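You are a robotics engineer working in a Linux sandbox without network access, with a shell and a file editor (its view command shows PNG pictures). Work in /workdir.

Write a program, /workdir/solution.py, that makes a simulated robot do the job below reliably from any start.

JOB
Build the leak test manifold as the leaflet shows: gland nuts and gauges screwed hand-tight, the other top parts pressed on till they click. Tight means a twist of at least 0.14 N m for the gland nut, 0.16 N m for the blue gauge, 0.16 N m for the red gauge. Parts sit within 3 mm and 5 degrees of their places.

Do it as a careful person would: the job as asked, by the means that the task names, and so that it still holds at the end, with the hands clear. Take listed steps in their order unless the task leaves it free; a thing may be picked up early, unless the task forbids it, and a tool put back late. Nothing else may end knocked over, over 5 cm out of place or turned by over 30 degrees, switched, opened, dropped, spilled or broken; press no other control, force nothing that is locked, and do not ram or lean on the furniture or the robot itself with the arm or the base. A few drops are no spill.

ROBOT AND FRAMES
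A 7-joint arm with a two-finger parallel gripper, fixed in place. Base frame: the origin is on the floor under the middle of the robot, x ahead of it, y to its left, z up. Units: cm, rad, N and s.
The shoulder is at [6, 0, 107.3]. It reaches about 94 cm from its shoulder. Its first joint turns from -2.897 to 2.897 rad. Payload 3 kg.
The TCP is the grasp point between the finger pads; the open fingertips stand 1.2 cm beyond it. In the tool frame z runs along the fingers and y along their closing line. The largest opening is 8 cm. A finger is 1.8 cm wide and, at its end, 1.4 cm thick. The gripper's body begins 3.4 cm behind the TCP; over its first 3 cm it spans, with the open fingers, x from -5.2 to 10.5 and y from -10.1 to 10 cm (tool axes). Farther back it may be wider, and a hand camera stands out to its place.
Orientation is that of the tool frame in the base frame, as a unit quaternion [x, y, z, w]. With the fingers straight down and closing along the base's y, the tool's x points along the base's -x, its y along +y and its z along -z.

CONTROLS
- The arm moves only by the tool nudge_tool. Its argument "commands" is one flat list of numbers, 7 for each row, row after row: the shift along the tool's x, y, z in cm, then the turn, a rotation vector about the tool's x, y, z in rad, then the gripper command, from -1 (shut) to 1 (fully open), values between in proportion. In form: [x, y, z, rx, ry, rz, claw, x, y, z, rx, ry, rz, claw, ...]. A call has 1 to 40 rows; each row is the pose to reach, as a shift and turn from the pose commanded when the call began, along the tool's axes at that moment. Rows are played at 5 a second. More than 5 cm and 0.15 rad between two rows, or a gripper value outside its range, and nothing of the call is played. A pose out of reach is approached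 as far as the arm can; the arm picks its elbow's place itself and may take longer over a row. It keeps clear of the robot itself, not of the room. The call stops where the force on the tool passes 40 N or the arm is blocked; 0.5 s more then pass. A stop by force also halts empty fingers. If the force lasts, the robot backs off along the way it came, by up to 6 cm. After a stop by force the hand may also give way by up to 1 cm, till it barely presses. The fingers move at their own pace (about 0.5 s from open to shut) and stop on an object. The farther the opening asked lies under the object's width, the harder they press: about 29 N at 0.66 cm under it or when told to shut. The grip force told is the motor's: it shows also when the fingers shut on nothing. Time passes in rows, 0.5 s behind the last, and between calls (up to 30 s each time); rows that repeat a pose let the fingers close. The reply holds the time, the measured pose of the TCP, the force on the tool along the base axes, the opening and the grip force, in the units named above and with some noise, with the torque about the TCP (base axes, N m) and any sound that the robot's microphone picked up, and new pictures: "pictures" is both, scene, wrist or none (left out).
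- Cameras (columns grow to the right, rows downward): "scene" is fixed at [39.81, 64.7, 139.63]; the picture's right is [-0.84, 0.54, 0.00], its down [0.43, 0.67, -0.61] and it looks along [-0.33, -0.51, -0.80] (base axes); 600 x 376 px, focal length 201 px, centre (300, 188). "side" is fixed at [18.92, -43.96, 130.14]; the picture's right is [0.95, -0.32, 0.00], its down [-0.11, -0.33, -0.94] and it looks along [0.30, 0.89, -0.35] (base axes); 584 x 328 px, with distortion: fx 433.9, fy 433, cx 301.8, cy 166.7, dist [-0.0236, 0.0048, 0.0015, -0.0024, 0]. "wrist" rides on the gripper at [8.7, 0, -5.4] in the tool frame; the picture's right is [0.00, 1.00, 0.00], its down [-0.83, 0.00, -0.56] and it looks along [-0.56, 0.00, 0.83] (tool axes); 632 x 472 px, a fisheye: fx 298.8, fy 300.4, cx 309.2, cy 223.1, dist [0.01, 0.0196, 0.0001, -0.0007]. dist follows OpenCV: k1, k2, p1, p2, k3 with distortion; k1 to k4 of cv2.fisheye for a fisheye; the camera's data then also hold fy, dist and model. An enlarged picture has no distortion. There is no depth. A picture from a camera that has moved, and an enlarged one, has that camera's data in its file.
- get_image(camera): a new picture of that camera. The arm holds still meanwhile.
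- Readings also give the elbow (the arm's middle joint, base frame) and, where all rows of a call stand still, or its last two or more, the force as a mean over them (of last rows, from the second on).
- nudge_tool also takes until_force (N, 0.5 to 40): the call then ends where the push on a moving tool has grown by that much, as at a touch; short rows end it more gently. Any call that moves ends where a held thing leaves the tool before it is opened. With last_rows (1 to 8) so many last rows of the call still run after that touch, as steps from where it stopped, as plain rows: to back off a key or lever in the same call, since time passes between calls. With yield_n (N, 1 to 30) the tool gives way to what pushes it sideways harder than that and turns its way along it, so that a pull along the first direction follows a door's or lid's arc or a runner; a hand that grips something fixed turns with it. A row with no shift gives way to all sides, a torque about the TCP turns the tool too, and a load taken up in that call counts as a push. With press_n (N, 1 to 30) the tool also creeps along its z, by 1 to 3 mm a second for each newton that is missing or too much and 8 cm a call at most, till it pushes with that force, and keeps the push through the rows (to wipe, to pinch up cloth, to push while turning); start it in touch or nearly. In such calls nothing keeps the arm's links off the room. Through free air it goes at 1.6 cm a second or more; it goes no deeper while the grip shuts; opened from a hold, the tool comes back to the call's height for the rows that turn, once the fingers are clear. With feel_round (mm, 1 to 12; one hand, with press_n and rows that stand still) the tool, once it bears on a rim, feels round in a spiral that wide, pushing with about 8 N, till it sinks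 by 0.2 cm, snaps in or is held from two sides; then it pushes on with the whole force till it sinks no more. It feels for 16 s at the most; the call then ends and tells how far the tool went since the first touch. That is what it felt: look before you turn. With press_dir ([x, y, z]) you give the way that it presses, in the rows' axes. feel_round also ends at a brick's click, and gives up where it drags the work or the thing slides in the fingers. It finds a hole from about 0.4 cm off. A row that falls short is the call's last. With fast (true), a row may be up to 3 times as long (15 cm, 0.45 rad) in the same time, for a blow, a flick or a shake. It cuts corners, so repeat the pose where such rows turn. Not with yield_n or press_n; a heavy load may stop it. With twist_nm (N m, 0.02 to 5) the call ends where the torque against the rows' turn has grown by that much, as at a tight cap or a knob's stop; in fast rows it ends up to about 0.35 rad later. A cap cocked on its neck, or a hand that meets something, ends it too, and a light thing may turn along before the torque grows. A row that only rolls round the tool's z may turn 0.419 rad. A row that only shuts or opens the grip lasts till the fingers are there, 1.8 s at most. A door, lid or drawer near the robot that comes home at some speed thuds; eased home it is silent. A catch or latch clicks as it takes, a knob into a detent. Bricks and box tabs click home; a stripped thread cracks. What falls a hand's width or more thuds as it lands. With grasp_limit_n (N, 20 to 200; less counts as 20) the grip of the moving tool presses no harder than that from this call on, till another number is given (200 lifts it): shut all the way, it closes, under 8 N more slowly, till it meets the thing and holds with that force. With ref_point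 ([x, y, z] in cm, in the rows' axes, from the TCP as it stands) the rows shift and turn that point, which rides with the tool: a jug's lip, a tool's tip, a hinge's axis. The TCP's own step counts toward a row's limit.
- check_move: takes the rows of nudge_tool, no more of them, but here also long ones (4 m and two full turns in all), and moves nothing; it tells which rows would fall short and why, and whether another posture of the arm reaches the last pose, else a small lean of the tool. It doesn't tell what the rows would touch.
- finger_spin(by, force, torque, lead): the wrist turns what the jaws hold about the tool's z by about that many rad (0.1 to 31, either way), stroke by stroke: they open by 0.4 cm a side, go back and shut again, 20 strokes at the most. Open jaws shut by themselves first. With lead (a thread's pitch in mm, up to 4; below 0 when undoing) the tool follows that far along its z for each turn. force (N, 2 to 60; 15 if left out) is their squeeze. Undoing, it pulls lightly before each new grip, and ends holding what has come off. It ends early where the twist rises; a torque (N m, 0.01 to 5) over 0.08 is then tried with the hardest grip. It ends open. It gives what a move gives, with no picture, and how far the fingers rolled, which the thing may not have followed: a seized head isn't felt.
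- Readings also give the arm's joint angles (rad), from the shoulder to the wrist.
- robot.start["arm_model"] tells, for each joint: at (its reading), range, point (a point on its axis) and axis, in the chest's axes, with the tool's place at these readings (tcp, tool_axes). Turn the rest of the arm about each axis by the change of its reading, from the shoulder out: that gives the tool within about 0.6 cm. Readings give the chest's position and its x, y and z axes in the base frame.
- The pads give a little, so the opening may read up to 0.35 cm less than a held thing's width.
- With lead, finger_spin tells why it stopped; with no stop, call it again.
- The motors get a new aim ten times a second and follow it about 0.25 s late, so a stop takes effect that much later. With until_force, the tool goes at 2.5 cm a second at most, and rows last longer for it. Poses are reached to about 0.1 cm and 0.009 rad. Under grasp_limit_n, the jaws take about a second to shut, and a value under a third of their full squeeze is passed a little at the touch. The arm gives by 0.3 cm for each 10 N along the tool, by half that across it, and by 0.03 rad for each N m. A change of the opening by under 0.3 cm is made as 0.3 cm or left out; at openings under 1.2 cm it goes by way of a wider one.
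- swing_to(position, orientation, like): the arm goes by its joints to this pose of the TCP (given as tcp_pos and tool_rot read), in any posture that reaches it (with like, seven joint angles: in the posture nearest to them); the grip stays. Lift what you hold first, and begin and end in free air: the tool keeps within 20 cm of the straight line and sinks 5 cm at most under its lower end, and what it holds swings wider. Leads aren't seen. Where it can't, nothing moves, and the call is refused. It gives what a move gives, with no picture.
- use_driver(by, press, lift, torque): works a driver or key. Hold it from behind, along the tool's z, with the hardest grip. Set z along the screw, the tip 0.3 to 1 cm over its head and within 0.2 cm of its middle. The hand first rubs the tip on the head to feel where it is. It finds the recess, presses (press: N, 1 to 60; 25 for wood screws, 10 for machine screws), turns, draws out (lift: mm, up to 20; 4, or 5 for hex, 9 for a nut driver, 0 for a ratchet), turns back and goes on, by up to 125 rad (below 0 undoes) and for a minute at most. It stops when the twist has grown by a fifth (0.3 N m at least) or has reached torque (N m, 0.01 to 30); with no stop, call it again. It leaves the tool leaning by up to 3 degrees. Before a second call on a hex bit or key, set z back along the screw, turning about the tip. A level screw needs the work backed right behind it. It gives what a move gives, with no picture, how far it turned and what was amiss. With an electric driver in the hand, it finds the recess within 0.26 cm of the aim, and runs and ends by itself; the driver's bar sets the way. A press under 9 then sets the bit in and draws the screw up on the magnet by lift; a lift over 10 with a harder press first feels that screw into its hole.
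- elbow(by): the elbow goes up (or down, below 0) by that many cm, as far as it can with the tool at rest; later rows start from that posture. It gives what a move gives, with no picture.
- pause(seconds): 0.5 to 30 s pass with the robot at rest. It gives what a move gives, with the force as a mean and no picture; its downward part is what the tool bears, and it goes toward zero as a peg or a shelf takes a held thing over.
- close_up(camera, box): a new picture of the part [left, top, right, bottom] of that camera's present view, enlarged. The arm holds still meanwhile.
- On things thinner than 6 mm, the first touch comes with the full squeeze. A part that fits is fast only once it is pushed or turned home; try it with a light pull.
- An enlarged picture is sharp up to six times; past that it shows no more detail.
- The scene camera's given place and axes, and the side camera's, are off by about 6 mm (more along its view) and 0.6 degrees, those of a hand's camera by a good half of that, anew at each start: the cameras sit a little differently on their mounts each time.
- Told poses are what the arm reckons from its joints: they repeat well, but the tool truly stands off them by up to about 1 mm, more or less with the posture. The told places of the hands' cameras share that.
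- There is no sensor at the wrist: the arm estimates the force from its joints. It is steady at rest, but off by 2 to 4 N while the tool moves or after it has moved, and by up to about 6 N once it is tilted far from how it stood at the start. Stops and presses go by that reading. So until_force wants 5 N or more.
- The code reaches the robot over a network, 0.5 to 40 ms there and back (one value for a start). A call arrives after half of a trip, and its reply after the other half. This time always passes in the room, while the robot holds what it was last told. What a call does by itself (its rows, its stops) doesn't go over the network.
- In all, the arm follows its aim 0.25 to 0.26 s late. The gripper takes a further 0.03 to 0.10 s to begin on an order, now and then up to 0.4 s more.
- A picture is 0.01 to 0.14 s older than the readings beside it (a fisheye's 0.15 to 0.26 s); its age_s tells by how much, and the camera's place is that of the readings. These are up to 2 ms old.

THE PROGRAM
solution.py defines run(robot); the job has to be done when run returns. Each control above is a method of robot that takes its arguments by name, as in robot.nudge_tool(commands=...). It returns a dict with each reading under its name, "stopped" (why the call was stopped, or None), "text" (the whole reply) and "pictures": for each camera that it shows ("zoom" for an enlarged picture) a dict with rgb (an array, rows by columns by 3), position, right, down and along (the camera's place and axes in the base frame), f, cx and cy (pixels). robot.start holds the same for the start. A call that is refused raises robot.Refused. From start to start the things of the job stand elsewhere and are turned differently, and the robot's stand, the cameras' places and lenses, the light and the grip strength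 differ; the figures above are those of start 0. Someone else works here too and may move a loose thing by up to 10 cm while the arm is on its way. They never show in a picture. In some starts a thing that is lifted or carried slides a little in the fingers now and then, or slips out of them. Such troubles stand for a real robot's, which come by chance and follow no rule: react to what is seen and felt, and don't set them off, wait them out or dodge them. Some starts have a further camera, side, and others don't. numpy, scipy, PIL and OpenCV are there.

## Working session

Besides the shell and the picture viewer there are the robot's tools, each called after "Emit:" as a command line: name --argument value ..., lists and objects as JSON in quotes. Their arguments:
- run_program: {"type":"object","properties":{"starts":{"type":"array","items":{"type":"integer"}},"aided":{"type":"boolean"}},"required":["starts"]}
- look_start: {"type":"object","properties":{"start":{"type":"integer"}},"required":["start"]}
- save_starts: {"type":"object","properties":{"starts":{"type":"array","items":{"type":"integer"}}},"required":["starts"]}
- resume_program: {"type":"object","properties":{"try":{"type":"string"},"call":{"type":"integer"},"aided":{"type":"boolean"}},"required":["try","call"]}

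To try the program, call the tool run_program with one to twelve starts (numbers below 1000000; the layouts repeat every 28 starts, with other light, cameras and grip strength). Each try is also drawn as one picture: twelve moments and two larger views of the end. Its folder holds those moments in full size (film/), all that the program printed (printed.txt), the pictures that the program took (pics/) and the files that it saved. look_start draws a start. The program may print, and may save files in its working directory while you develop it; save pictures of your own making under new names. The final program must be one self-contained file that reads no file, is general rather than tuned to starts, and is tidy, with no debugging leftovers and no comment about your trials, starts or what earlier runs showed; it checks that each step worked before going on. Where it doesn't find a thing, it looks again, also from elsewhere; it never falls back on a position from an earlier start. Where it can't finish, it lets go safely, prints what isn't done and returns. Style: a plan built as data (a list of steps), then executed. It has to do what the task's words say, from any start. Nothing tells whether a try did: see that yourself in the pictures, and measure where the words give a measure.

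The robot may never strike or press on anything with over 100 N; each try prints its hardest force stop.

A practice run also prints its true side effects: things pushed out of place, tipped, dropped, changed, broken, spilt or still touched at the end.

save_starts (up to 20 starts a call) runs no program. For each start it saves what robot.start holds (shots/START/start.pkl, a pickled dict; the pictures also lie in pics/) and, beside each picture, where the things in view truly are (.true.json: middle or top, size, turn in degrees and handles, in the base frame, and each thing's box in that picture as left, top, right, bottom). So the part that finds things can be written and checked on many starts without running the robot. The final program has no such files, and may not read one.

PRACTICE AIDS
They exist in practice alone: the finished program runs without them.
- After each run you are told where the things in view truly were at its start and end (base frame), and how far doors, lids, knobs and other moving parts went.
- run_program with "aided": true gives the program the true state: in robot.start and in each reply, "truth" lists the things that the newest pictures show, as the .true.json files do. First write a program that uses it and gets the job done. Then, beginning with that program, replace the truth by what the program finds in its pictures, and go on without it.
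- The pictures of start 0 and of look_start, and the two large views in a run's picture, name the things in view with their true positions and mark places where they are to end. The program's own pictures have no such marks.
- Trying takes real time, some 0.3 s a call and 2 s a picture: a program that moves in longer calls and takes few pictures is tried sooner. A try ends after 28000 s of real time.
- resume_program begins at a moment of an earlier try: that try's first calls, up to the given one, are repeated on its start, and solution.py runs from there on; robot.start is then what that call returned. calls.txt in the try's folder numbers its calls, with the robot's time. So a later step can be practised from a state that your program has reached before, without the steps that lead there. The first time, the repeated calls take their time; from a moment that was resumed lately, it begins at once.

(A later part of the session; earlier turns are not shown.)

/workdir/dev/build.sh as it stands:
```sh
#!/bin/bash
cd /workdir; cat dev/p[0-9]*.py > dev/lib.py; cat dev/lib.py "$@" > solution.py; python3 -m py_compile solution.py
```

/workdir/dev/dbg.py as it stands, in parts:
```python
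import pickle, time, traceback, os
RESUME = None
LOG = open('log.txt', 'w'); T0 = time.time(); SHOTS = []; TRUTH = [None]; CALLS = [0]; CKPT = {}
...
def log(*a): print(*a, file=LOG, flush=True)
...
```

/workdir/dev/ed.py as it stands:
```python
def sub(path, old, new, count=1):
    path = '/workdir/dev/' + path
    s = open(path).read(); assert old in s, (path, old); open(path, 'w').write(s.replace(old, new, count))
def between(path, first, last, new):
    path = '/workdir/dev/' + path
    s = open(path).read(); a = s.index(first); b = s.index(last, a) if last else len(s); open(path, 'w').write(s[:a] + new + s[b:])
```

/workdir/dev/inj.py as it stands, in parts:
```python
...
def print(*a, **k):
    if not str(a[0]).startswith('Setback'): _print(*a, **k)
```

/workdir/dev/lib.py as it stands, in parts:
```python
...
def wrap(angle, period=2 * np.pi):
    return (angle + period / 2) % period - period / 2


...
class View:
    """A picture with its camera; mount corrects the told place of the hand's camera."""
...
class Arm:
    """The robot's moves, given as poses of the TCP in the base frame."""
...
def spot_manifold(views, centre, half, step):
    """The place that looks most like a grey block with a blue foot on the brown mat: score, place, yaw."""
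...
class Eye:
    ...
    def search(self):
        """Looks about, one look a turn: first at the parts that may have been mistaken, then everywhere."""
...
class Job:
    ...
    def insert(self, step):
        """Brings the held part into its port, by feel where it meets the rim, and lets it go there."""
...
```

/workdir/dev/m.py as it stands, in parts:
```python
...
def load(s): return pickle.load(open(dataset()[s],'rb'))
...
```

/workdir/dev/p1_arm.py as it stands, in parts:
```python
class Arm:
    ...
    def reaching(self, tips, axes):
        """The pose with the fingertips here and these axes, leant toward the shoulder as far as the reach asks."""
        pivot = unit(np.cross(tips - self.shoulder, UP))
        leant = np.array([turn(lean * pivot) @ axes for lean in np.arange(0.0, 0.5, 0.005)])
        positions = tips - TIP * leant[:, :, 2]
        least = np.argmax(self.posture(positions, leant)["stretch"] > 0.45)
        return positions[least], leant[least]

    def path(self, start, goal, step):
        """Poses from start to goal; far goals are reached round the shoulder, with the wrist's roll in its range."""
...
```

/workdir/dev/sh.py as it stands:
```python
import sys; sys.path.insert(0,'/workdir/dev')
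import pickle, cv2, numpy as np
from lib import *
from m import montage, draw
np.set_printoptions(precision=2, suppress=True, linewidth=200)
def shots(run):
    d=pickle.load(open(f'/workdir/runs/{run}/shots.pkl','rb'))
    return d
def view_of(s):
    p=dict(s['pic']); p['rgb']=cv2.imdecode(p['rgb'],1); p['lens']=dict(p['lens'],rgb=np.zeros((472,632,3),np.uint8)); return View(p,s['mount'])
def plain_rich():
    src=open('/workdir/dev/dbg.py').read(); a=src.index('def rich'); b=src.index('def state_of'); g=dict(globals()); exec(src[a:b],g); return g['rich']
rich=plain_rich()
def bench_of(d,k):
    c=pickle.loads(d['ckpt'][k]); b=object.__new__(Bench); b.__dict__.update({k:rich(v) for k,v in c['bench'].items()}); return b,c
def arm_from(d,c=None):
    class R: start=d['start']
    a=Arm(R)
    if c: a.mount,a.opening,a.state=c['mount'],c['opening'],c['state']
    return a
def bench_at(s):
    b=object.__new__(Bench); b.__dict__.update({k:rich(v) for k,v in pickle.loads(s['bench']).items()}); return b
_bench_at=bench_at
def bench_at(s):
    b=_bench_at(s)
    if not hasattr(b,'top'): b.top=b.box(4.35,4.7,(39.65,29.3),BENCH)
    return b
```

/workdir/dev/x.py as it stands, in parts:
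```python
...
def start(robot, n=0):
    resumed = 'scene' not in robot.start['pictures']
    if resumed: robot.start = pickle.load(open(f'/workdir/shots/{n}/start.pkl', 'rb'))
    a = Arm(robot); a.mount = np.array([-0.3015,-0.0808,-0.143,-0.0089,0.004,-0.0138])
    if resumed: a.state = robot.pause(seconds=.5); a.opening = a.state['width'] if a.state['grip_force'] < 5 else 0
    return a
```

```bash
cd /workdir; grep -n -B6 -A3 "40 N\|limit\|passed" runs/030_start57/log.txt runs/030_start64/log.txt | cut -c1-260 | head -50
```

```text
runs/030_start57/log.txt-221-  unwound None [ 31.89  49.66 119.94] [ 0.06 -0.02  1.02  1.75  0.02  1.4  -0.81]
runs/030_start57/log.txt-222-     #421 nudge until_f=10.0 [45.4, 42.79, 93.68] F [-0.4, -0.3, -0.5] w 2.32  
runs/030_start57/log.txt-223-     #425 nudge until_f=7.0 [45.37, 42.84, 91.92] F [-0.9, -0.7, -1.1] w 2.32 row 14: TOUCH 
runs/030_start57/log.txt-224-  click
runs/030_start57/log.txt-225-     #428 nudge [45.32, 42.89, 95.07] F [-1.7, -1.2, -2.5] w 0.0  
runs/030_start57/log.txt-226-     #430 nudge until_f=7.0 [45.35, 42.81, 94.54] F [-1.0, -1.7, -1.6] w 0.0 row 7: TOUCH 
runs/030_start57/log.txt:227:     #431 nudge press_n=18 press_d=[-0. -0.  1.] [45.35, 42.81, 94.43] F [-1.5, -1.6, -1.6] w 0.0 row 4: the force on the tool passed its limit at 40 N (the readings are from after the stop) {'heard': 'snap'}
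runs/030_start57/log.txt-228-     #432 nudge until_f=14.0 [45.37, 42.87, 95.45] F [-0.5, -1.0, -1.9] w 0.0  
runs/030_start57/log.txt-229-== 15 red coupler call 433 clock 1101.3 real 1042
runs/030_start57/log.txt-230-  inspect red coupler [ -8.2 -15.7] z85.56 tilt 90 q0.60 moved 0.1  err [ 0.02 -0.02  0.06] tilt 90
--
runs/030_start64/log.txt-18-     #49 nudge until_f=10.0 [43.76, 56.55, 85.93] F [-0.3, 0.2, 2.3] w 2.6  
runs/030_start64/log.txt-19-     #53 nudge [43.73, 56.6, 85.89] F [-0.6, 1.7, 1.1] w 1.25  
runs/030_start64/log.txt-20-     #54 nudge until_f=14.0 [43.74, 56.57, 86.91] F [-0.3, 1.3, -0.3] w 1.25  
runs/030_start64/log.txt-21-  insert
runs/030_start64/log.txt-22-     #58 nudge until_f=10.0 [56.67, 42.04, 91.42] F [0.1, 0.7, 1.4] w 1.25  
runs/030_start64/log.txt-23-     #62 nudge until_f=7.0 [56.74, 42.03, 90.94] F [0.0, -0.8, 1.9] w 1.25 row 7: TOUCH 
runs/030_start64/log.txt:24:     #63 nudge press_n=8 press_d=[-0. -0.  1.] feel_ro=3.5 [56.64, 41.94, 90.63] F [-0.4, 0.4, 1.7] w 1.25 row 3: the force on the tool passed its limit at 40 N (the readings are from after the stop) {'the tool went ': [-0.08, -0.1,
runs/030_start64/log.txt-25-     #64 nudge until_f=7.0 [56.64, 41.93, 90.64] F [-0.4, 0.4, 1.7] w 1.25  
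runs/030_start64/log.txt-26-     #67 nudge [56.64, 41.95, 91.07] F [-0.5, 0.3, 0.7] w 0.0  
runs/030_start64/log.txt-27-  filling 0.136
```

```bash
cd /workdir; cat > /tmp/e.py <<'E'
import sys; sys.path.insert(0,'/workdir/dev')
from ed import *
sub('p1_arm.py','''["stretch"] > 0.45)''','''["stretch"] > 0.85)''')
E
python3 /tmp/e.py; sed "s/^RESUME = None/RESUME = ('030_start79', 12, 19)/" dev/dbg.py > /tmp/dbg_r.py; dev/build.sh /tmp/dbg_r.py; grep -n "^== 12" runs/030_start79/log.txt
```

```text
213:== 12 blue gauge call 421 clock 933.8 real 894
```

Emit:
resume_program --try "030_start79" --call 421 --aided true

```text
start 79: the program ran to its end; ended at 1514 s after 255 calls; force stops 0; side effects: none; picture: runs/031_start79/film.png
truly, at the start (base frame, cm): valve seat middle [73.1, 59.5, 84.8], turned -96.0 degrees; valve spindle middle [64.5, 37.1, 85.9], turned -127.0 degrees; valve spindle middle [53.3, 52.1, 85.9], turned 155.0 degrees; valve seat middle [64.5, 14.4, 84.8], turned -112.0 degrees; valve spindle middle [59.3, 28.4, 85.9], turned 22.0 degrees; gauze strainer middle [62.3, 47.1, 85.3], turned 163.0 degrees; gland nut middle [62.8, 58.8, 84.9], turned -22.0 degrees; gland nut middle [66.3, 29.2, 84.9], turned 120.0 degrees; gland nut middle [56.0, 7.2, 84.9], turned -146.0 degrees; sight ring middle [56.0, 34.3, 84.9], turned -97.0 degrees; safety vent middle [79.1, 2.5, 84.9], turned -49.0 degrees; blue gauge middle [74.3, 15.6, 86.4], turned -168.0 degrees; red gauge middle [84.7, 13.0, 86.2], turned 178.0 degrees; blue coupler middle [69.5, 48.7, 85.4], turned 178.0 degrees; red coupler middle [82.6, 19.9, 85.5], turned -97.0 degrees; blue handwheel middle [57.0, 58.3, 85.2], turned 102.0 degrees
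truly, at the end (base frame, cm): valve seat middle [71.7, 32.0, 87.4], turned -149.0 degrees; valve spindle middle [71.7, 23.0, 89.7], turned -122.0 degrees; valve spindle middle [71.7, 32.0, 89.7], turned 156.0 degrees; valve seat middle [71.7, 41.0, 87.4], turned -105.0 degrees; valve spindle middle [71.7, 41.0, 89.7], turned 23.0 degrees; gauze strainer middle [77.3, 32.0, 87.9], turned 174.0 degrees; gland nut middle [71.7, 41.0, 89.3], turned -50.0 degrees; gland nut middle [71.7, 23.0, 89.3], turned 113.0 degrees; gland nut middle [71.7, 32.0, 89.3], turned -151.0 degrees; sight ring middle [77.3, 32.0, 89.3], turned -98.0 degrees; safety vent middle [71.7, 27.5, 89.6], turned 22.0 degrees; blue gauge middle [77.3, 37.8, 89.9], turned 149.0 degrees; red gauge middle [77.3, 26.2, 89.9], turned -162.0 degrees; blue coupler middle [77.3, 43.3, 90.9], turned 136.0 degrees; red coupler middle [77.3, 20.7, 90.9], turned -159.0 degrees; blue handwheel middle [71.7, 41.0, 91.0], turned 102.0 degrees
```

```bash
cd /workdir; cat runs/031_start79/printed.txt; cut -c1-250 runs/031_start79/log.txt | head -90; grep -n "stretch\"\] >" dev/p1_arm.py
```

```text
== 12 blue gauge call 421 clock 933.8 real 742
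  inspect blue gauge [16.4 -0.2] z86.37 tilt 0 q0.66 moved 0.1  err [-0.04  0.09 -0.03] tilt 0
  pick pitch -5 lean 4 cost 1.3 w 5.20 held [0.08 0.   1.17] 
     #425 nudge until_f=10.0 [74.22, 15.71, 87.5] F [2.5, 0.7, 0.2] w 6.37  
     #429 nudge [74.27, 15.68, 87.54] F [1.8, 0.7, -1.0] w 5.16  
     #430 nudge until_f=14.0 [74.29, 15.71, 88.51] F [2.3, 1.2, -1.2] w 5.16  
  insert
     #435 nudge until_f=10.0 [77.36, 37.84, 92.38] F [0.7, 1.7, -1.1] w 5.16  
     #439 nudge until_f=7.0 [77.37, 37.87, 91.46] F [1.3, 0.3, -1.2] w 5.16 row 12: TOUCH 
  screw
     #444 finge by=25.0 lead=1.5 torque=0.25 [77.35, 37.76, 92.58] F [1.8, 1.0, -0.4] w 6.51  {'fingers rolled': 17.802, 'strokes': 7}
     #445 finge by=12.2 lead=1.5 torque=0.25 [77.27, 37.76, 92.64] F [0.2, -0.6, 0.0] w 6.51 the twist at the wrist rose to the torque asked for {'fingers rolled': 0.716, 'strokes': 2}
== 13 red gauge call 446 clock 1052.3 real 838
  inspect red gauge [20.  11.1] z85.94 tilt 47 q0.63 moved 1.3 was tilt 0 err [0.07 0.19 0.14] tilt 46
  pick pitch -40 lean 23 cost 4.8 w 5.20 held [1.07 0.   1.53] 
     #454 nudge until_f=10.0 [86.11, 10.89, 87.32] F [1.0, 2.2, -0.6] w 6.51  
     #458 nudge [86.14, 10.79, 87.33] F [0.5, 1.4, -1.3] w 5.13  
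     #459 nudge until_f=14.0 [86.12, 10.84, 88.28] F [1.6, 2.2, -1.3] w 5.13  
  set_down
     #464 nudge until_f=7.0 [60.87, 36.14, 88.88] F [0.6, 0.5, -2.4] w 5.13  
     #465 nudge until_f=7.0 [60.88, 36.14, 88.36] F [0.1, 2.5, -0.5] w 5.13 row 8: TOUCH 
  inspect red gauge [ -3.9 -13.4] z86.38 tilt 0 q0.81 moved 0.2  err [ 0.06  0.06 -0.02] tilt 0
  pick pitch 0 lean 0 cost 0.2 w 5.20 held [0.   0.   1.92] 
     #471 nudge until_f=10.0 [61.21, 36.1, 88.31] F [1.2, 0.4, -0.7] w 6.32  
     #475 nudge [61.21, 36.07, 88.31] F [1.3, 1.5, -0.1] w 5.13  
     #476 nudge until_f=14.0 [61.19, 36.06, 89.31] F [2.2, 1.8, -4.0] w 5.13  
  insert
     #481 nudge until_f=10.0 [77.37, 26.27, 93.2] F [2.2, 0.0, -1.4] w 5.13  
     #485 nudge until_f=7.0 [77.34, 26.2, 92.22] F [0.4, -0.7, -1.4] w 5.1 row 8: TOUCH 
  screw
     #488 finge by=25.0 lead=1.5 torque=0.25 [77.31, 26.24, 92.45] F [1.5, 1.3, -0.4] w 6.51  {'fingers rolled': 16.755, 'strokes': 6}
     #489 finge by=13.24 lead=1.5 torque=0.25 [77.34, 26.23, 92.43] F [3.6, 1.0, -0.8] w 6.53 the twist at the wrist rose to the torque asked for {'fingers rolled': 1.92, 'strokes': 3}
== 14 blue coupler call 490 clock 1203.1 real 969
  inspect blue coupler [-16.7  -5.1] z85.40 tilt 89 q0.65 moved 0.0  err [ 0.04  0.04 -0.  ] tilt 90
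  pick pitch 59 lean 29 cost 4.5 w 2.40 held [-1.27  0.    1.45] 
     #494 nudge until_f=10.0 [67.71, 48.8, 86.01] F [-0.1, 1.2, -0.7] w 3.62  
     #495 nudge [67.7, 48.8, 86.0] F [-0.1, 1.1, -0.7] w 2.27  
     #496 nudge until_f=14.0 [67.7, 48.79, 87.03] F [0.7, 2.0, -1.6] w 2.27  
  set_down
     #501 nudge until_f=7.0 [61.58, 44.59, 88.91] F [-0.6, 1.0, -2.9] w 2.27  
     #502 nudge until_f=7.0 [61.69, 44.61, 88.3] F [1.7, 0.2, -1.0] w 2.27 row 8: TOUCH 
  inspect blue coupler [-11.9 -12.5] z86.50 tilt 0 q0.64 moved 0.1  err [-0.06 -0.06  0.  ] tilt 0
  pick pitch -14 lean 14 cost 0.9 w 2.40 held [0.18 0.   0.93] 
     #508 nudge until_f=10.0 [61.95, 43.94, 87.39] F [1.6, 2.4, -0.4] w 3.48  
     #510 nudge [62.01, 43.99, 87.44] F [1.2, 1.9, -0.4] w 2.32  
     #511 nudge until_f=14.0 [62.01, 43.98, 88.49] F [1.4, 0.3, -2.0] w 2.32  
  insert
     #516 nudge until_f=10.0 [77.39, 43.24, 93.71] F [1.9, 1.2, -0.1] w 2.32  
     #520 nudge until_f=7.0 [77.28, 43.25, 91.99] F [1.3, 0.9, -0.5] w 2.32 row 17: TOUCH 
  click
     #523 nudge [77.32, 43.24, 95.04] F [1.4, 1.8, -2.2] w 0.0  
     #527 nudge until_f=7.0 [77.18, 43.2, 94.64] F [3.2, 0.8, 1.0] w 0.0 row 9: TOUCH 
     #528 nudge press_n=18 press_d=[0.17 0.07 0.98] [77.18, 43.39, 94.58] F [-1.2, -0.5, 18.5] w 0.0  
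     #529 nudge press_n=26 press_d=[0.18 0.08 0.98] [77.13, 43.17, 94.49] F [-6.9, -3.6, 26.1] w 0.0  {'heard': 'snap'}
     #530 nudge until_f=14.0 [77.14, 43.18, 94.5] F [-6.2, -3.1, 13.5] w 0.0  
     #531 nudge until_f=14.0 [77.15, 43.28, 94.61] F [1.9, 2.2, -0.4] w 0.0  
     #532 nudge until_f=14.0 [77.19, 43.14, 95.49] F [1.2, 2.1, -0.5] w 0.0  
== 15 red coupler call 533 clock 1278.9 real 1035
  inspect red coupler [12.8 12.8] z85.35 tilt 90 q0.66 moved 0.1  err [0.01 0.01 0.05] tilt 90
  pick pitch 90 lean 16 cost 8.3 w 4.60 held [0.  0.  0.4] rough
     #539 nudge until_f=10.0 [87.08, 19.13, 85.71] F [1.5, 0.1, -1.2] w 6.05  
     #542 nudge [87.12, 19.14, 85.7] F [0.8, 1.1, -0.9] w 4.62  
     #543 nudge until_f=14.0 [87.14, 19.12, 86.66] F [1.1, 2.3, -3.0] w 4.62  
  set_down
     #548 nudge until_f=7.0 [61.91, 50.19, 86.57] F [1.2, 1.2, -0.6] w 4.62  
     #549 nudge until_f=7.0 [61.96, 50.12, 85.91] F [0.9, 0.8, -0.8] w 4.59 row 8: TOUCH 
  inspect red coupler [-18.1 -12.6] z85.54 tilt 90 q0.74 moved 0.1  err [0.   0.11 0.04] tilt 90
  pick pitch 65 lean 25 cost 3.3 w 2.70 held [-0.92  0.    1.12] 
     #555 nudge until_f=10.0 [61.14, 49.13, 86.1] F [1.0, 1.9, -1.1] w 3.89  
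     #558 nudge [61.13, 49.23, 86.14] F [1.3, 1.9, 0.1] w 2.59  
     #559 nudge until_f=14.0 [61.1, 49.22, 87.07] F [1.6, 1.5, -1.9] w 2.59  
  set_down
     #563 nudge until_f=7.0 [61.41, 50.3, 88.34] F [0.4, 2.5, -2.8] w 2.59  
     #564 nudge until_f=7.0 [61.44, 50.35, 87.75] F [1.0, 1.5, 2.7] w 2.59  
  inspect red coupler [-18.1 -12.4] z86.53 tilt 1 q0.68 moved 0.2  err [0.04 0.05 0.03] tilt 0
  pick pitch 0 lean 0 cost 0.1 w 2.70 held [0.   0.   0.95] 
     #571 nudge until_f=10.0 [62.18, 50.19, 87.51] F [1.7, 1.0, -0.9] w 3.78  
     #573 nudge [62.17, 50.27, 87.51] F [3.0, 1.8, -1.9] w 2.62  
     #574 nudge until_f=14.0 [62.13, 50.26, 88.48] F [2.8, 1.5, -1.0] w 2.62  
  insert
     #579 nudge until_f=10.0 [77.35, 20.75, 93.81] F [2.1, 0.3, -1.1] w 2.62  
     #583 nudge until_f=7.0 [77.31, 20.72, 92.04] F [3.3, -0.5, 0.2] w 2.62 row 17: TOUCH 
  click
     #586 nudge [77.29, 20.73, 95.09] F [1.6, 1.6, -2.2] w 0.0  
     #587 nudge until_f=7.0 [77.3, 20.75, 94.55] F [1.5, 1.0, 1.3] w 0.0 row 5: TOUCH 
     #588 nudge press_n=18 press_d=[ 0. -0.  1.] [77.28, 20.73, 94.43] F [-4.8, -1.1, 17.6] w 0.0  {'heard': 'snap'}
     #589 nudge until_f=14.0 [77.28, 20.74, 94.43] F [0.4, 0.3, 2.4] w 0.0  
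     #590 nudge until_f=14.0 [77.27, 20.72, 95.33] F [2.1, -0.1, -0.8] w 0.0  
== 16 blue handwheel call 591 clock 1385.7 real 1129
  inspect blue handwheel [-26.2 -17.7] z85.23 tilt 1 q0.88 moved 0.1  err [-0.06  0.02  0.03] tilt 0
76:        least = np.argmax(self.posture(positions, leant)["stretch"] > 0.85)
```

View /workdir/runs/031_start79/film.png

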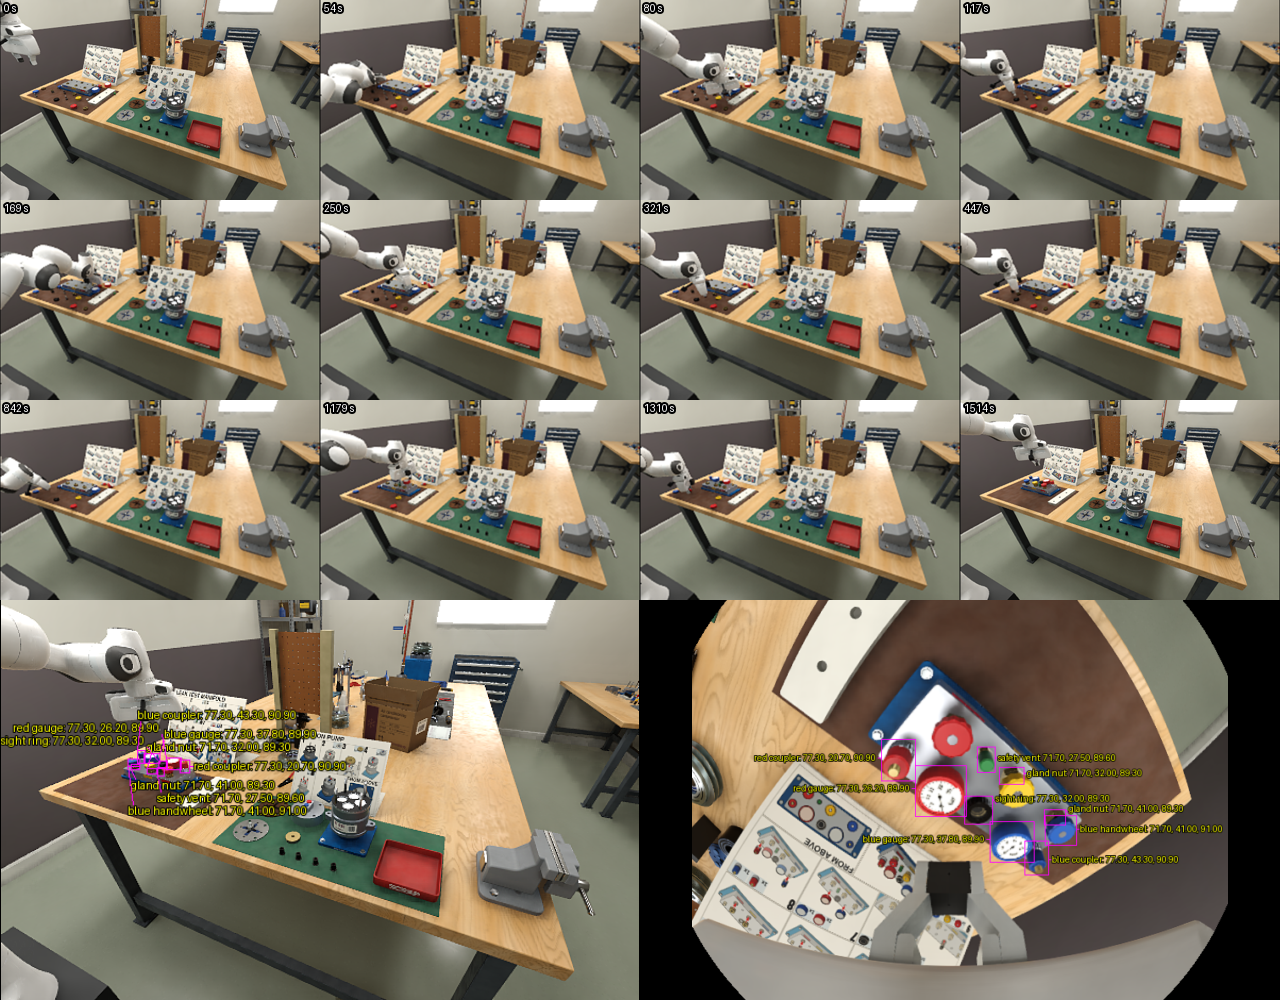

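```bash
cd /workdir; for r in 028_start20 028_start25; do grep -B9 -A8 "isn't in place" runs/$r/log.txt | cut -c1-230; echo; done
```

```text
     #753 nudge until_f=7.0 [58.18, 35.8, 93.18] F [2.3, 0.4, 1.1] w 5.08 row 4: TOUCH 
     #754 nudge press_n=12 feel_ro=3.5 [58.45, 35.6, 93.09] F [-1.6, 1.9, 5.0] w 5.08  {'the tool went ': [0.33, -0.23, -0.09]}
     #755 nudge until_f=7.0 [58.56, 35.53, 93.02] F [1.8, 1.9, 0.9] w 5.08 row 5: TOUCH 
     #756 nudge press_n=16 feel_ro=3.5 [59.69, 35.14, 92.39] F [-2.5, 5.6, 5.8] w 5.08  {'the tool went ': [1.11, -0.39, -0.63]}
     #757 nudge until_f=7.0 [59.7, 34.97, 92.39] F [-1.6, 2.0, 0.6] w 5.08 row 4: TOUCH 
  screw
     #762 finge by=25.0 lead=1.5 torque=0.25 [57.28, 36.19, 92.86] F [0.6, 0.2, 0.2] w 0.0 the jaws are shut, and hold nothing {'fingers rolled': 0.0, 'strokes': 0}
     #763 finge by=-3.0 lead=-1.5 torque=0.5 [57.28, 36.19, 92.86] F [0.7, 0.2, 0.2] w 0.0 the jaws are shut, and hold nothing {'fingers rolled': 0.0, 'strokes': 0}
     #764 nudge [57.28, 36.19, 92.86] F [0.8, 0.2, 0.2] w 0.0  
  !! the red gauge isn't in place
  recover
  scan [7.1 5.3] 13.0 0.15 [] []
  inspect red gauge [ 7.1 13.6] z86.18 tilt 179 q0.61 moved 0.3  
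  shove
     #775 nudge until_f=10.0 [69.28, 30.24, 86.18] F [1.1, -0.6, 0.9] w 0.0  
     #779 nudge until_f=12.0 [68.56, 33.04, 86.23] F [1.1, 0.1, -0.7] w 0.0  
     #781 nudge until_f=14.0 [68.63, 32.73, 87.27] F [0.6, 0.6, -0.2] w 0.0  
  inspect red gauge [ 4.8 13.1] z86.19 tilt 179 q0.61 moved 0.6  err [-0.03  0.14 -0.01] tilt 180

     #368 nudge until_f=14.0 [19.34, 55.78, 86.7] F [-2.3, -1.3, -0.7] w 2.57  
  insert
     #372 nudge until_f=10.0 [41.61, 31.61, 93.23] F [-1.9, -1.1, 0.3] w 2.57  
     #375 nudge until_f=7.0 [41.59, 31.63, 90.85] F [-2.3, -0.6, 0.5] w 2.57 row 20: TOUCH 
  screw
     #380 finge by=25.0 lead=1.5 torque=0.25 [41.41, 31.51, 90.66] F [-1.9, -1.4, -0.5] w 4.1  {'fingers rolled': 19.548, 'strokes': 7}
     #381 finge by=10.45 lead=1.5 torque=0.25 [41.54, 31.6, 90.63] F [-1.9, -0.6, -0.5] w 4.1  {'fingers rolled': 10.455, 'strokes': 5}
     #382 finge by=-25.0 lead=-1.5 torque=0.5 [41.54, 31.6, 91.24] F [-1.2, -1.0, -1.0] w 2.57 it has come off its thread and is still held {'fingers rolled': -5.934, 'strokes': 3}
     #383 nudge [41.54, 31.6, 91.22] F [-1.2, -1.0, -1.1] w 2.57  
  !! the gland nut isn't in place
  recover
     #384 nudge until_f=14.0 [41.52, 31.57, 92.32] F [-0.8, -1.2, -1.8] w 2.57  
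  put_aside
  set_down
     #388 nudge until_f=10.0 [25.49, 34.47, 86.93] F [-1.4, -0.7, 0.1] w 2.57  
     #392 nudge until_f=7.0 [25.54, 34.41, 85.96] F [-1.5, -1.9, 0.2] w 2.57  
  inspect gland nut [ -4.6 -12. ] z84.89 tilt 177 q0.70 moved 0.4 was tilt 0 
  pick pitch -127 lean 50 cost 12.7 w 2.90 held [-0.51  0.    1.15] 
```

```bash
cd /workdir; cat dev/p4_fit.py; awk 'length>120{print FILENAME":"FNR": "length}' dev/p[0-9]*.py
```

```text
def circle(centre, radius, count=32):
    """A level circle as pairs of close points, which give its place and direction."""
    angles = np.linspace(0, 2 * np.pi, count, endpoint=False)[:, None] + [0.0, 0.01]
    return np.asarray(centre, float) + radius * np.stack([np.cos(angles), np.sin(angles), 0 * angles], -1)


def outline(corners, count=24):
    """A polygon's sides as pairs of close points."""
    corners = np.asarray(corners, float)
    along = (np.linspace(0.08, 0.92, count)[:, None] + [0.0, 0.001])[..., None]
    return np.concatenate([a + along * (b - a) for a, b in zip(corners, np.roll(corners, 1, 0))])


def rectangle(u, v, height=0.0):
    return np.array([[-u, -v, height], [u, -v, height], [u, v, height], [-u, v, height]])


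def edge_strength(view, blur):
    slopes = [cv2.Sobel(np.log(view.shade), -1, dx, 1 - dx, scale=0.125) for dx in (0, 1)]
    return cv2.GaussianBlur(np.minimum(np.linalg.norm(np.dstack(slopes), axis=-1) / 0.15, 1.0), (0, 0), blur)


def find_edges(view, curve, reach):
    """For each point of a curve the nearest strong edge across it: pixel, normal and weight."""
    pixels = view.project(curve)
    normals = unit(pixels[:, 1] - pixels[:, 0])[:, ::-1] * [1, -1]
    steps = np.arange(-reach - 1, reach + 1.01, 0.5)
    profile = sample(view.shade, pixels[:, :1] + steps[:, None] * normals[:, None])
    slope = np.linalg.norm((profile[:, 2:] - profile[:, :-2]) / profile.mean(1, keepdims=True), axis=-1)
    peaks = slope[:, 1:-1] * (slope[:, 1:-1] >= np.maximum(slope[:, 2:], slope[:, :-2]))
    best = (np.sqrt(peaks) * np.exp(-0.5 * (steps[2:-2] / reach) ** 2)).argmax(1)
    rows = np.arange(len(best))
    before, top, after = (slope[rows, best + k] for k in range(3))
    shift = steps[2:-2][best] + 0.25 * np.clip((after - before) / (2 * top - before - after + 1e-9), -1, 1)
    weight = np.clip(peaks[rows, best] / 0.1 - 0.2, 0, 1) * view.sees(curve[:, 0], reach)
    return pixels[:, 0] + shift[:, None] * normals, normals, weight


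def edge_misses(view, curve, edges):
    pixels, normals, weight = edges
    return dot(view.project(curve[:, 0]) - pixels, normals) * weight


def edge_support(view, curve, within=1.0):
    """The share of a curve that lies on edges of the picture."""
    edges = find_edges(view, curve, 3 * within)
    return np.mean(edges[2] * (np.abs(edge_misses(view, curve, (*edges[:2], 1.0))) < within))


def solve(misses, guess, scale):
    return least_squares(misses, guess, loss="cauchy", f_scale=scale, x_scale="jac", max_nfev=12).x


def search_frame(views, tests, frame, spans, step):
    """The frame nearby in which the tests' points fall on the highest values of their images."""
    length = max(np.abs(points).max() for _, points in tests)
    shifts = lattice((-spans[0], spans[0]), (-spans[1], spans[1]), (0, 0), step) @ frame.axes.T
    best = (-np.inf, frame)
    for change in np.linspace(-spans[2], spans[2], 2 * int(np.ceil(spans[2] * length / step / 2)) + 1):
        turned = frame.moved([0, 0, change])
        score = 0.0
        for images, points in tests:
            spread = shifts[:, None] + turned.at(points)
            for view, image in zip(views, images):
                score = score + (sample(image, view.project(spread)) * view.sees(spread)).mean(1) / len(views)
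        best = max(best, (score.max(), Frame(frame.place + shifts[score.argmax()], turned.yaw)), key=lambda b: b[0])
    return best


def fit_frame(views, curve, frame, reaches):
    for reach in reaches:
        edges = [find_edges(view, frame.at(curve), reach) for view in views]
        frame = frame.moved(solve(lambda change: np.concatenate([
            edge_misses(view, frame.moved(change).at(curve), found) for view, found in zip(views, edges)]),
            np.zeros(3), max(0.5, reach / 5)))
    return frame


VALVES = [(-9.0, -2.8, 0.75), (0.0, -2.8, 0.75), (9.0, -2.8, 0.75)]
VENT_PORT, STRAINER_PORT = (4.5, -2.8, 0.0), (0.0, 2.8, 0.5)
GAUGE_PORTS = [(-5.8, 2.8, 0.0), (5.8, 2.8, 0.0)]
NIPPLES = [(-11.3, 2.8, 1.5), (11.3, 2.8, 1.5)]
MANIFOLD_EDGES = np.concatenate(
    [circle(at, radius) for at in VALVES for radius in (0.78, 1.03)] + [circle(at, 0.65) for at in GAUGE_PORTS]
    + [circle(STRAINER_PORT, 0.99), circle(STRAINER_PORT, 1.2), circle(VENT_PORT, 0.5)]
    + [circle(NIPPLES[0], 0.53), circle(NIPPLES[1], 0.67), outline(rectangle(13.07, 5.2))])


def match_manifold(view, frame, span):
    """The manifold's frame as this picture shows it, and how well it fits."""
    pixel = view.pixel(frame.place)
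    tests = [([edge_strength(view, 0.12 / pixel)], MANIFOLD_EDGES[::4, 0])]
    frame = max((search_frame([view], tests, Frame([*frame.place[:2], PLATE + rise], frame.yaw),
                              (span, span, span / 20), 0.25) for rise in span * np.array([-0.3, 0, 0.3])),
                key=lambda found: found[0])[1]
    frame = fit_frame([view], MANIFOLD_EDGES, frame, np.maximum(np.array([0.2, 0.12, 0.1]) / pixel, 1.5))
    return edge_support(view, frame.at(MANIFOLD_EDGES), max(0.06 / pixel, 0.7)), frame


def calibrate(views, frame):
    """The hand camera's mount and the manifold's frame that agree with all these pictures."""
    def misses(x):
        for view in views:
            view.set_mount(x[:6])
        curve = frame.moved(x[6:]).at(MANIFOLD_EDGES)
        return np.concatenate([edge_misses(view, curve, found) for view, found in zip(views, edges)]
                              + [x[:3], 50 * x[3:6]])

    x = np.zeros(9)
    for span in (2.0, 1.0, 0.5, 0, 0, 0):
        frames = [match_manifold(view, frame.moved(x[6:]), span)[1] if span else frame.moved(x[6:]) for view in views]
        edges = [find_edges(view, own.at(MANIFOLD_EDGES), 3 if span else 2) for view, own in zip(views, frames)]
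        x = solve(misses, x, max(0.5, 3 * span))
        misses(x)
    return x[:6], frame.moved(x[6:])


# The hand hides what is below this row of its camera's pictures.
FREE_ROWS = 280
RACK = (3.5, 10.5, 1.6)
MAT_HALF = (30.0, 16.0, MAT - BENCH)
LEAFLET = (21.0, 29.7)
LEAFLET_LEAN = turn([np.pi / 2 - 0.49, 0.0, 0.0])


def stands_out(view, colour):
    """How much each pixel looks white or like the mat, less how much it looks like the others or the bench."""
    classes = colour_classes(view.rgb)
    classes["white"] = classes["plain"] * band(view.rgb.max(-1), 120, 255, 50)
    return (2 * classes[colour] - classes["white"] - classes["wood"] - classes["mat"]).astype(np.float32)


def find_flat(views, colour, border, frame, spans):
    """Where a flat thing of this colour is; border(margin) is its outline, grown by the margin."""
    images = [stands_out(view, colour) for view in views]
    for step, spans in ((1.2, spans), (0.4, (1.6, 1.6, 0.1)), (0.15, (0.9, 0.9, 0.02))):
        tests = [(images, border(-0.2 - step / 2)[::2, 0]), ([-image for image in images], border(0.3 + step)[::2, 0])]
        frame = search_frame(views, tests, frame, spans, step)[1]
    return fit_frame(views, border(0.0), frame, (2, 2))


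def find_slab(views, colour, half, frame):
    """The solid of a flat box that lies near this frame."""
    def top(margin):
        return outline(rectangle(half[0] + margin, half[1] + margin, half[2]))

    frame = find_flat(views, colour, top, frame, (8, 10, 0.3))
    return Solid(frame.place, frame.axes, half)


def find_top(views, mat):
    """The bench's top: as far as bare wood goes on from each side of the mat."""
    beyond, reach = np.arange(1.0, 25.0, 0.25), np.zeros((2, 2))
    for axis, (side, way) in product((0, 1), enumerate((-1, 1))):
        outward = np.multiply.outer(way * (mat.half[axis] + beyond), mat.axes[:, axis])
        strips = mat.centre + outward[:, None] + np.linspace(-1, 1, 60)[:, None] * (mat.axes * mat.half)[:, 1 - axis]
        votes = 0.0
        for view in views:
            pixels = view.project(strips)
            wood = colour_classes(sample(view.rgb, pixels))["wood"]
            votes = votes + view.sees(strips) * (pixels[..., 1] < FREE_ROWS) * (wood - 0.4)
        reach[axis, side] = beyond[np.argmin(np.r_[(votes[:-1] > 0).mean(1) > 0.15, False])]
    return Solid(mat.centre + mat.axes[:, :2] @ (reach @ [-0.5, 0.5]), mat.axes, mat.half + [*reach.mean(1), 0.0])


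def find_leaflet(views, manifold):
    def foot(margin):
        sides = outline(rectangle(LEAFLET[0] + margin, 3.0 + margin) + [0, 3.0, 0])
        return sides[sides[:, 0, 1] < 5.9 + margin] @ LEAFLET_LEAN.T

    frame = find_flat(views, "white", foot, Frame([*manifold.at([0, 20, 0])[:2], BENCH], manifold.yaw), (16, 11, 0.4))
    sheet = frame.axes @ LEAFLET_LEAN
    return Solid(frame.place + sheet @ [0, LEAFLET[1] / 2, -2.0], sheet, (LEAFLET[0] + 1, LEAFLET[1] / 2, 2.0))
dev/p1_arm.py:65: 121
dev/p2_find.py:34: 121
dev/p3_room.py:62: 122
dev/p5_parts.py:46: 127
dev/p6_see.py:113: 124
dev/p7_bench.py:110: 121
dev/p8_plan.py:53: 125
dev/p8_plan.py:119: 121
dev/p8_plan.py:165: 123
dev/p8_plan.py:209: 124
dev/p8_plan.py:243: 125
dev/p90_hand.py:42: 121
dev/p91_eye.py:43: 121
```

Emit:
save_starts --starts '[1008,1009,1010,1011,1012,1013,1014,1015,1016,1017,1018,1019,1020,1021,1022,1023,1024,1025,1026,1027]'

```text
shots/1008: start.pkl, pics/000_scene.true.json, pics/000_wrist.true.json, pics/000_side.true.json
shots/1009: start.pkl, pics/000_scene.true.json, pics/000_wrist.true.json, pics/000_side.true.json
shots/1010: start.pkl, pics/000_scene.true.json, pics/000_wrist.true.json, pics/000_side.true.json
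shots/1011: start.pkl, pics/000_scene.true.json, pics/000_wrist.true.json, pics/000_side.true.json
shots/1012: start.pkl, pics/000_scene.true.json, pics/000_wrist.true.json, pics/000_side.true.json
shots/1013: start.pkl, pics/000_scene.true.json, pics/000_wrist.true.json, pics/000_side.true.json
shots/1014: start.pkl, pics/000_scene.true.json, pics/000_wrist.true.json, pics/000_side.true.json
shots/1015: start.pkl, pics/000_scene.true.json, pics/000_wrist.true.json, pics/000_side.true.json
shots/1016: start.pkl, pics/000_scene.true.json, pics/000_wrist.true.json, pics/000_side.true.json
shots/1017: start.pkl, pics/000_scene.true.json, pics/000_wrist.true.json, pics/000_side.true.json
shots/1018: start.pkl, pics/000_scene.true.json, pics/000_wrist.true.json, pics/000_side.true.json
shots/1019: start.pkl, pics/000_scene.true.json, pics/000_wrist.true.json, pics/000_side.true.json
shots/1020: start.pkl, pics/000_scene.true.json, pics/000_wrist.true.json, pics/000_side.true.json
shots/1021: start.pkl, pics/000_scene.true.json, pics/000_wrist.true.json, pics/000_side.true.json
shots/1022: start.pkl, pics/000_scene.true.json, pics/000_wrist.true.json, pics/000_side.true.json
shots/1023: start.pkl, pics/000_scene.true.json, pics/000_wrist.true.json, pics/000_side.true.json
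shots/1024: start.pkl, pics/000_scene.true.json, pics/000_wrist.true.json, pics/000_side.true.json
shots/1025: start.pkl, pics/000_scene.true.json, pics/000_wrist.true.json, pics/000_side.true.json
shots/1026: start.pkl, pics/000_scene.true.json, pics/000_wrist.true.json, pics/000_side.true.json
shots/1027: start.pkl, pics/000_scene.true.json, pics/000_wrist.true.json, pics/000_side.true.json
```

Emit:
save_starts --starts '[1028,1029,1030,1031,1032,1033,1034,1035,1036,1037,1038,1039,1040,1041,1042,1043,1044,1045,1046,1047]'

```text
shots/1028: start.pkl, pics/000_scene.true.json, pics/000_wrist.true.json, pics/000_side.true.json
shots/1029: start.pkl, pics/000_scene.true.json, pics/000_wrist.true.json, pics/000_side.true.json
shots/1030: start.pkl, pics/000_scene.true.json, pics/000_wrist.true.json, pics/000_side.true.json
shots/1031: start.pkl, pics/000_scene.true.json, pics/000_wrist.true.json, pics/000_side.true.json
shots/1032: start.pkl, pics/000_scene.true.json, pics/000_wrist.true.json, pics/000_side.true.json
shots/1033: start.pkl, pics/000_scene.true.json, pics/000_wrist.true.json, pics/000_side.true.json
shots/1034: start.pkl, pics/000_scene.true.json, pics/000_wrist.true.json, pics/000_side.true.json
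shots/1035: start.pkl, pics/000_scene.true.json, pics/000_wrist.true.json, pics/000_side.true.json
shots/1036: start.pkl, pics/000_scene.true.json, pics/000_wrist.true.json, pics/000_side.true.json
shots/1037: start.pkl, pics/000_scene.true.json, pics/000_wrist.true.json, pics/000_side.true.json
shots/1038: start.pkl, pics/000_scene.true.json, pics/000_wrist.true.json, pics/000_side.true.json
shots/1039: start.pkl, pics/000_scene.true.json, pics/000_wrist.true.json, pics/000_side.true.json
shots/1040: start.pkl, pics/000_scene.true.json, pics/000_wrist.true.json, pics/000_side.true.json
shots/1041: start.pkl, pics/000_scene.true.json, pics/000_wrist.true.json, pics/000_side.true.json
shots/1042: start.pkl, pics/000_scene.true.json, pics/000_wrist.true.json, pics/000_side.true.json
shots/1043: start.pkl, pics/000_scene.true.json, pics/000_wrist.true.json, pics/000_side.true.json
shots/1044: start.pkl, pics/000_scene.true.json, pics/000_wrist.true.json, pics/000_side.true.json
shots/1045: start.pkl, pics/000_scene.true.json, pics/000_wrist.true.json, pics/000_side.true.json
shots/1046: start.pkl, pics/000_scene.true.json, pics/000_wrist.true.json, pics/000_side.true.json
shots/1047: start.pkl, pics/000_scene.true.json, pics/000_wrist.true.json, pics/000_side.true.json
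```

Emit:
save_starts --starts '[1048,1049,1050,1051,1052,1053,1054,1055,1056,1057,1058,1059,1060,1061,1062,1063]'

```text
shots/1048: start.pkl, pics/000_scene.true.json, pics/000_wrist.true.json, pics/000_side.true.json
shots/1049: start.pkl, pics/000_scene.true.json, pics/000_wrist.true.json, pics/000_side.true.json
shots/1050: start.pkl, pics/000_scene.true.json, pics/000_wrist.true.json, pics/000_side.true.json
shots/1051: start.pkl, pics/000_scene.true.json, pics/000_wrist.true.json, pics/000_side.true.json
shots/1052: start.pkl, pics/000_scene.true.json, pics/000_wrist.true.json, pics/000_side.true.json
shots/1053: start.pkl, pics/000_scene.true.json, pics/000_wrist.true.json, pics/000_side.true.json
shots/1054: start.pkl, pics/000_scene.true.json, pics/000_wrist.true.json, pics/000_side.true.json
shots/1055: start.pkl, pics/000_scene.true.json, pics/000_wrist.true.json, pics/000_side.true.json
shots/1056: start.pkl, pics/000_scene.true.json, pics/000_wrist.true.json, pics/000_side.true.json
shots/1057: start.pkl, pics/000_scene.true.json, pics/000_wrist.true.json, pics/000_side.true.json
shots/1058: start.pkl, pics/000_scene.true.json, pics/000_wrist.true.json, pics/000_side.true.json
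shots/1059: start.pkl, pics/000_scene.true.json, pics/000_wrist.true.json, pics/000_side.true.json
shots/1060: start.pkl, pics/000_scene.true.json, pics/000_wrist.true.json, pics/000_side.true.json
shots/1061: start.pkl, pics/000_scene.true.json, pics/000_wrist.true.json, pics/000_side.true.json
shots/1062: start.pkl, pics/000_scene.true.json, pics/000_wrist.true.json, pics/000_side.true.json
shots/1063: start.pkl, pics/000_scene.true.json, pics/000_wrist.true.json, pics/000_side.true.json
```

```bash
cd /workdir/dev; cat > t67.py <<'E'
from sh import *
import sys
C=pickle.load(open('calib.pkl','rb'))
for s in range(1008+int(sys.argv[1]),1064,2):
    st=pickle.load(open(f'/workdir/shots/{s}/start.pkl','rb'))
    class R: start=st
    a=Arm(R); _,place,yaw=C[s%28]; out=[]
    for cams in (('scene','wrist','side'),('scene','wrist')):
        sc,p,y=spot_manifold([View(st['pictures'][c]) for c in cams if c in st['pictures']],a.shoulder,95,1.0)
        out.append('%.2f d%.1f y%.2f'%(sc,np.hypot(*(p-place)[:2]),wrap(y-yaw,np.pi)))
    print(s,s%28,' | '.join(out),flush=True)
E
export OMP_NUM_THREADS=1; python3 t67.py 0 > /tmp/a0 & python3 t67.py 1 > /tmp/a1; wait; sort /tmp/a0 /tmp/a1 | paste - -
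```

```text
1008 0 0.53 d0.4 y-0.06 | 0.37 d0.4 y0.02	1009 1 0.61 d1.5 y0.07 | 0.45 d1.5 y-0.01
1010 2 0.59 d0.5 y0.01 | 0.41 d0.5 y0.01	1012 4 0.53 d1.7 y-0.08 | 0.39 d1.5 y-0.08
1014 6 0.63 d0.5 y0.01 | 0.49 d0.5 y0.01	1016 8 0.60 d0.5 y0.01 | 0.47 d0.5 y0.01Traceback (most recent call last):
  File "/workdir/dev/t67.py", line 7, in <module>
    a=Arm(R); _,place,yaw=C[s%28]; out=[]
                          ~^^^^^^
KeyError: 3
Traceback (most recent call last):
  File "/workdir/dev/t67.py", line 7, in <module>
    a=Arm(R); _,place,yaw=C[s%28]; out=[]
                          ~^^^^^^
KeyError: 10
```

```bash
cd /workdir/dev; cat > t67.py <<'E'
from sh import *
import sys,glob,os,re
C={s%28:(v[1],v[2]) for s,v in pickle.load(open('calib.pkl','rb')).items()}
for f in glob.glob('/workdir/runs/0[23]*_start*/log.txt'):
    m=re.search(r'bearings \[.*?\] \[(.*?)\] (\S+)',open(f).read())
    if m: C.setdefault(int(re.search(r'start(\d+)',f)[1])%28,(np.array(m[1].split(),float),float(m[2])))
for s in range(1008+int(sys.argv[1]),1064,2):
    st=pickle.load(open(f'/workdir/shots/{s}/start.pkl','rb'))
    class R: start=st
    a=Arm(R); place,yaw=C[s%28]; out=[]
    for cams in (('scene','wrist','side'),('scene','wrist')):
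        sc,p,y=spot_manifold([View(st['pictures'][c]) for c in cams if c in st['pictures']],a.shoulder,95,1.0)
        out.append('%.2f d%.1f y%.2f'%(sc,np.hypot(*(p-place)[:2]),wrap(y-yaw,np.pi)))
    print(s,s%28,' | '.join(out),flush=True)
E
export OMP_NUM_THREADS=1; python3 t67.py 0 > /tmp/a0 & python3 t67.py 1 > /tmp/a1; wait; sort /tmp/a0 /tmp/a1 | paste - -
```

```text
1008 0 0.53 d0.4 y-0.06 | 0.37 d0.4 y0.02	1009 1 0.61 d1.5 y0.07 | 0.45 d1.5 y-0.01
1010 2 0.59 d0.5 y0.01 | 0.41 d0.5 y0.01	1011 3 0.61 d1.1 y-0.10 | 0.45 d1.1 y-0.02
1012 4 0.53 d1.7 y-0.08 | 0.39 d1.5 y-0.08	1013 5 0.47 d0.5 y0.02 | 0.37 d0.5 y0.02
1014 6 0.63 d0.5 y0.01 | 0.49 d0.5 y0.01	1015 7 0.51 d1.8 y-0.00 | 0.42 d1.8 y-0.00
1016 8 0.60 d0.5 y0.01 | 0.47 d0.5 y0.01	1017 9 0.35 d1.6 y-0.02 | 0.25 d0.8 y-0.02
1018 10 0.59 d1.1 y-0.02 | 0.44 d1.1 y-0.02	1019 11 0.68 d0.3 y-0.03 | 0.51 d0.3 y-0.03
1020 12 0.42 d0.9 y-0.04 | 0.27 d0.9 y-0.04	1021 13 0.60 d1.2 y-0.09 | 0.44 d1.2 y-0.09
1022 14 0.65 d0.4 y-0.00 | 0.47 d1.4 y-0.00	1023 15 0.65 d1.0 y-0.07 | 0.49 d1.0 y-0.15
1024 16 0.55 d1.1 y0.01 | 0.38 d1.1 y-0.07	1025 17 0.62 d0.4 y-0.02 | 0.43 d0.4 y-0.02
1026 18 0.61 d0.4 y0.01 | 0.48 d0.4 y0.01	1027 19 0.51 d0.4 y0.10 | 0.33 d0.4 y0.10
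1028 20 0.57 d0.5 y0.02 | 0.42 d1.5 y0.02	1029 21 0.61 d1.1 y-0.08 | 0.44 d1.1 y-0.08
1030 22 0.61 d1.8 y-0.00 | 0.48 d1.8 y-0.00	1031 23 0.50 d1.2 y0.01 | 0.32 d2.6 y0.01
1032 24 0.43 d1.8 y0.09 | 0.28 d1.5 y-0.07	1033 25 0.65 d1.4 y-0.03 | 0.45 d1.4 y-0.03
1034 26 0.56 d1.5 y-0.02 | 0.40 d1.5 y-0.02	1035 27 0.63 d0.2 y0.07 | 0.46 d0.2 y0.07
1036 0 0.54 d0.4 y-0.06 | 0.41 d0.4 y-0.06	1037 1 0.55 d1.3 y0.07 | 0.41 d1.3 y-0.01
1038 2 0.56 d1.1 y0.10 | 0.41 d1.1 y0.01	1039 3 0.43 d2.2 y-0.02 | 0.34 d2.8 y-0.02
1040 4 0.60 d0.5 y-0.08 | 0.41 d0.5 y-0.08	1041 5 0.55 d1.2 y0.02 | 0.39 d1.2 y0.02
1042 6 0.57 d1.7 y0.01 | 0.41 d1.7 y0.01	1043 7 0.60 d1.8 y-0.00 | 0.49 d1.1 y-0.00
1044 8 0.56 d0.6 y0.01 | 0.38 d0.6 y0.01	1045 9 0.57 d0.8 y0.06 | 0.44 d0.8 y-0.02
1046 10 0.60 d1.1 y0.06 | 0.42 d1.1 y0.06	1047 11 0.65 d1.3 y-0.03 | 0.47 d1.3 y-0.03
1048 12 0.59 d1.5 y-0.04 | 0.43 d1.5 y-0.04	1049 13 0.48 d1.1 y0.08 | 0.30 d1.1 y0.08
1050 14 0.78 d0.5 y-0.00 | 0.62 d0.5 y-0.00	1051 15 0.62 d1.7 y-0.07 | 0.44 d1.0 y-0.15
1052 16 0.51 d0.5 y0.01 | 0.36 d1.5 y-0.07	1053 17 0.53 d1.4 y-0.02 | 0.37 d1.7 y-0.02
1054 18 0.47 d1.1 y0.01 | 0.35 d1.1 y0.01	1055 19 0.49 d1.0 y0.10 | 0.38 d1.1 y0.01
1056 20 0.48 d1.2 y0.02 | 0.31 d1.2 y0.02	1057 21 0.56 d1.1 y0.00 | 0.40 d0.5 y-0.08
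1058 22 0.57 d1.1 y-0.00 | 0.47 d1.1 y-0.00	1059 23 0.58 d1.3 y0.01 | 0.40 d0.5 y0.01
1060 24 0.36 d0.5 y-0.07 | 0.22 d0.5 y0.01	1061 25 0.48 d1.1 y-0.03 | 0.35 d1.1 y-0.03
1062 26 0.44 d1.7 y-0.02 | 0.29 d1.7 y-0.02	1063 27 0.40 d1.5 y0.24 | 0.30 d1.3 y0.07
```

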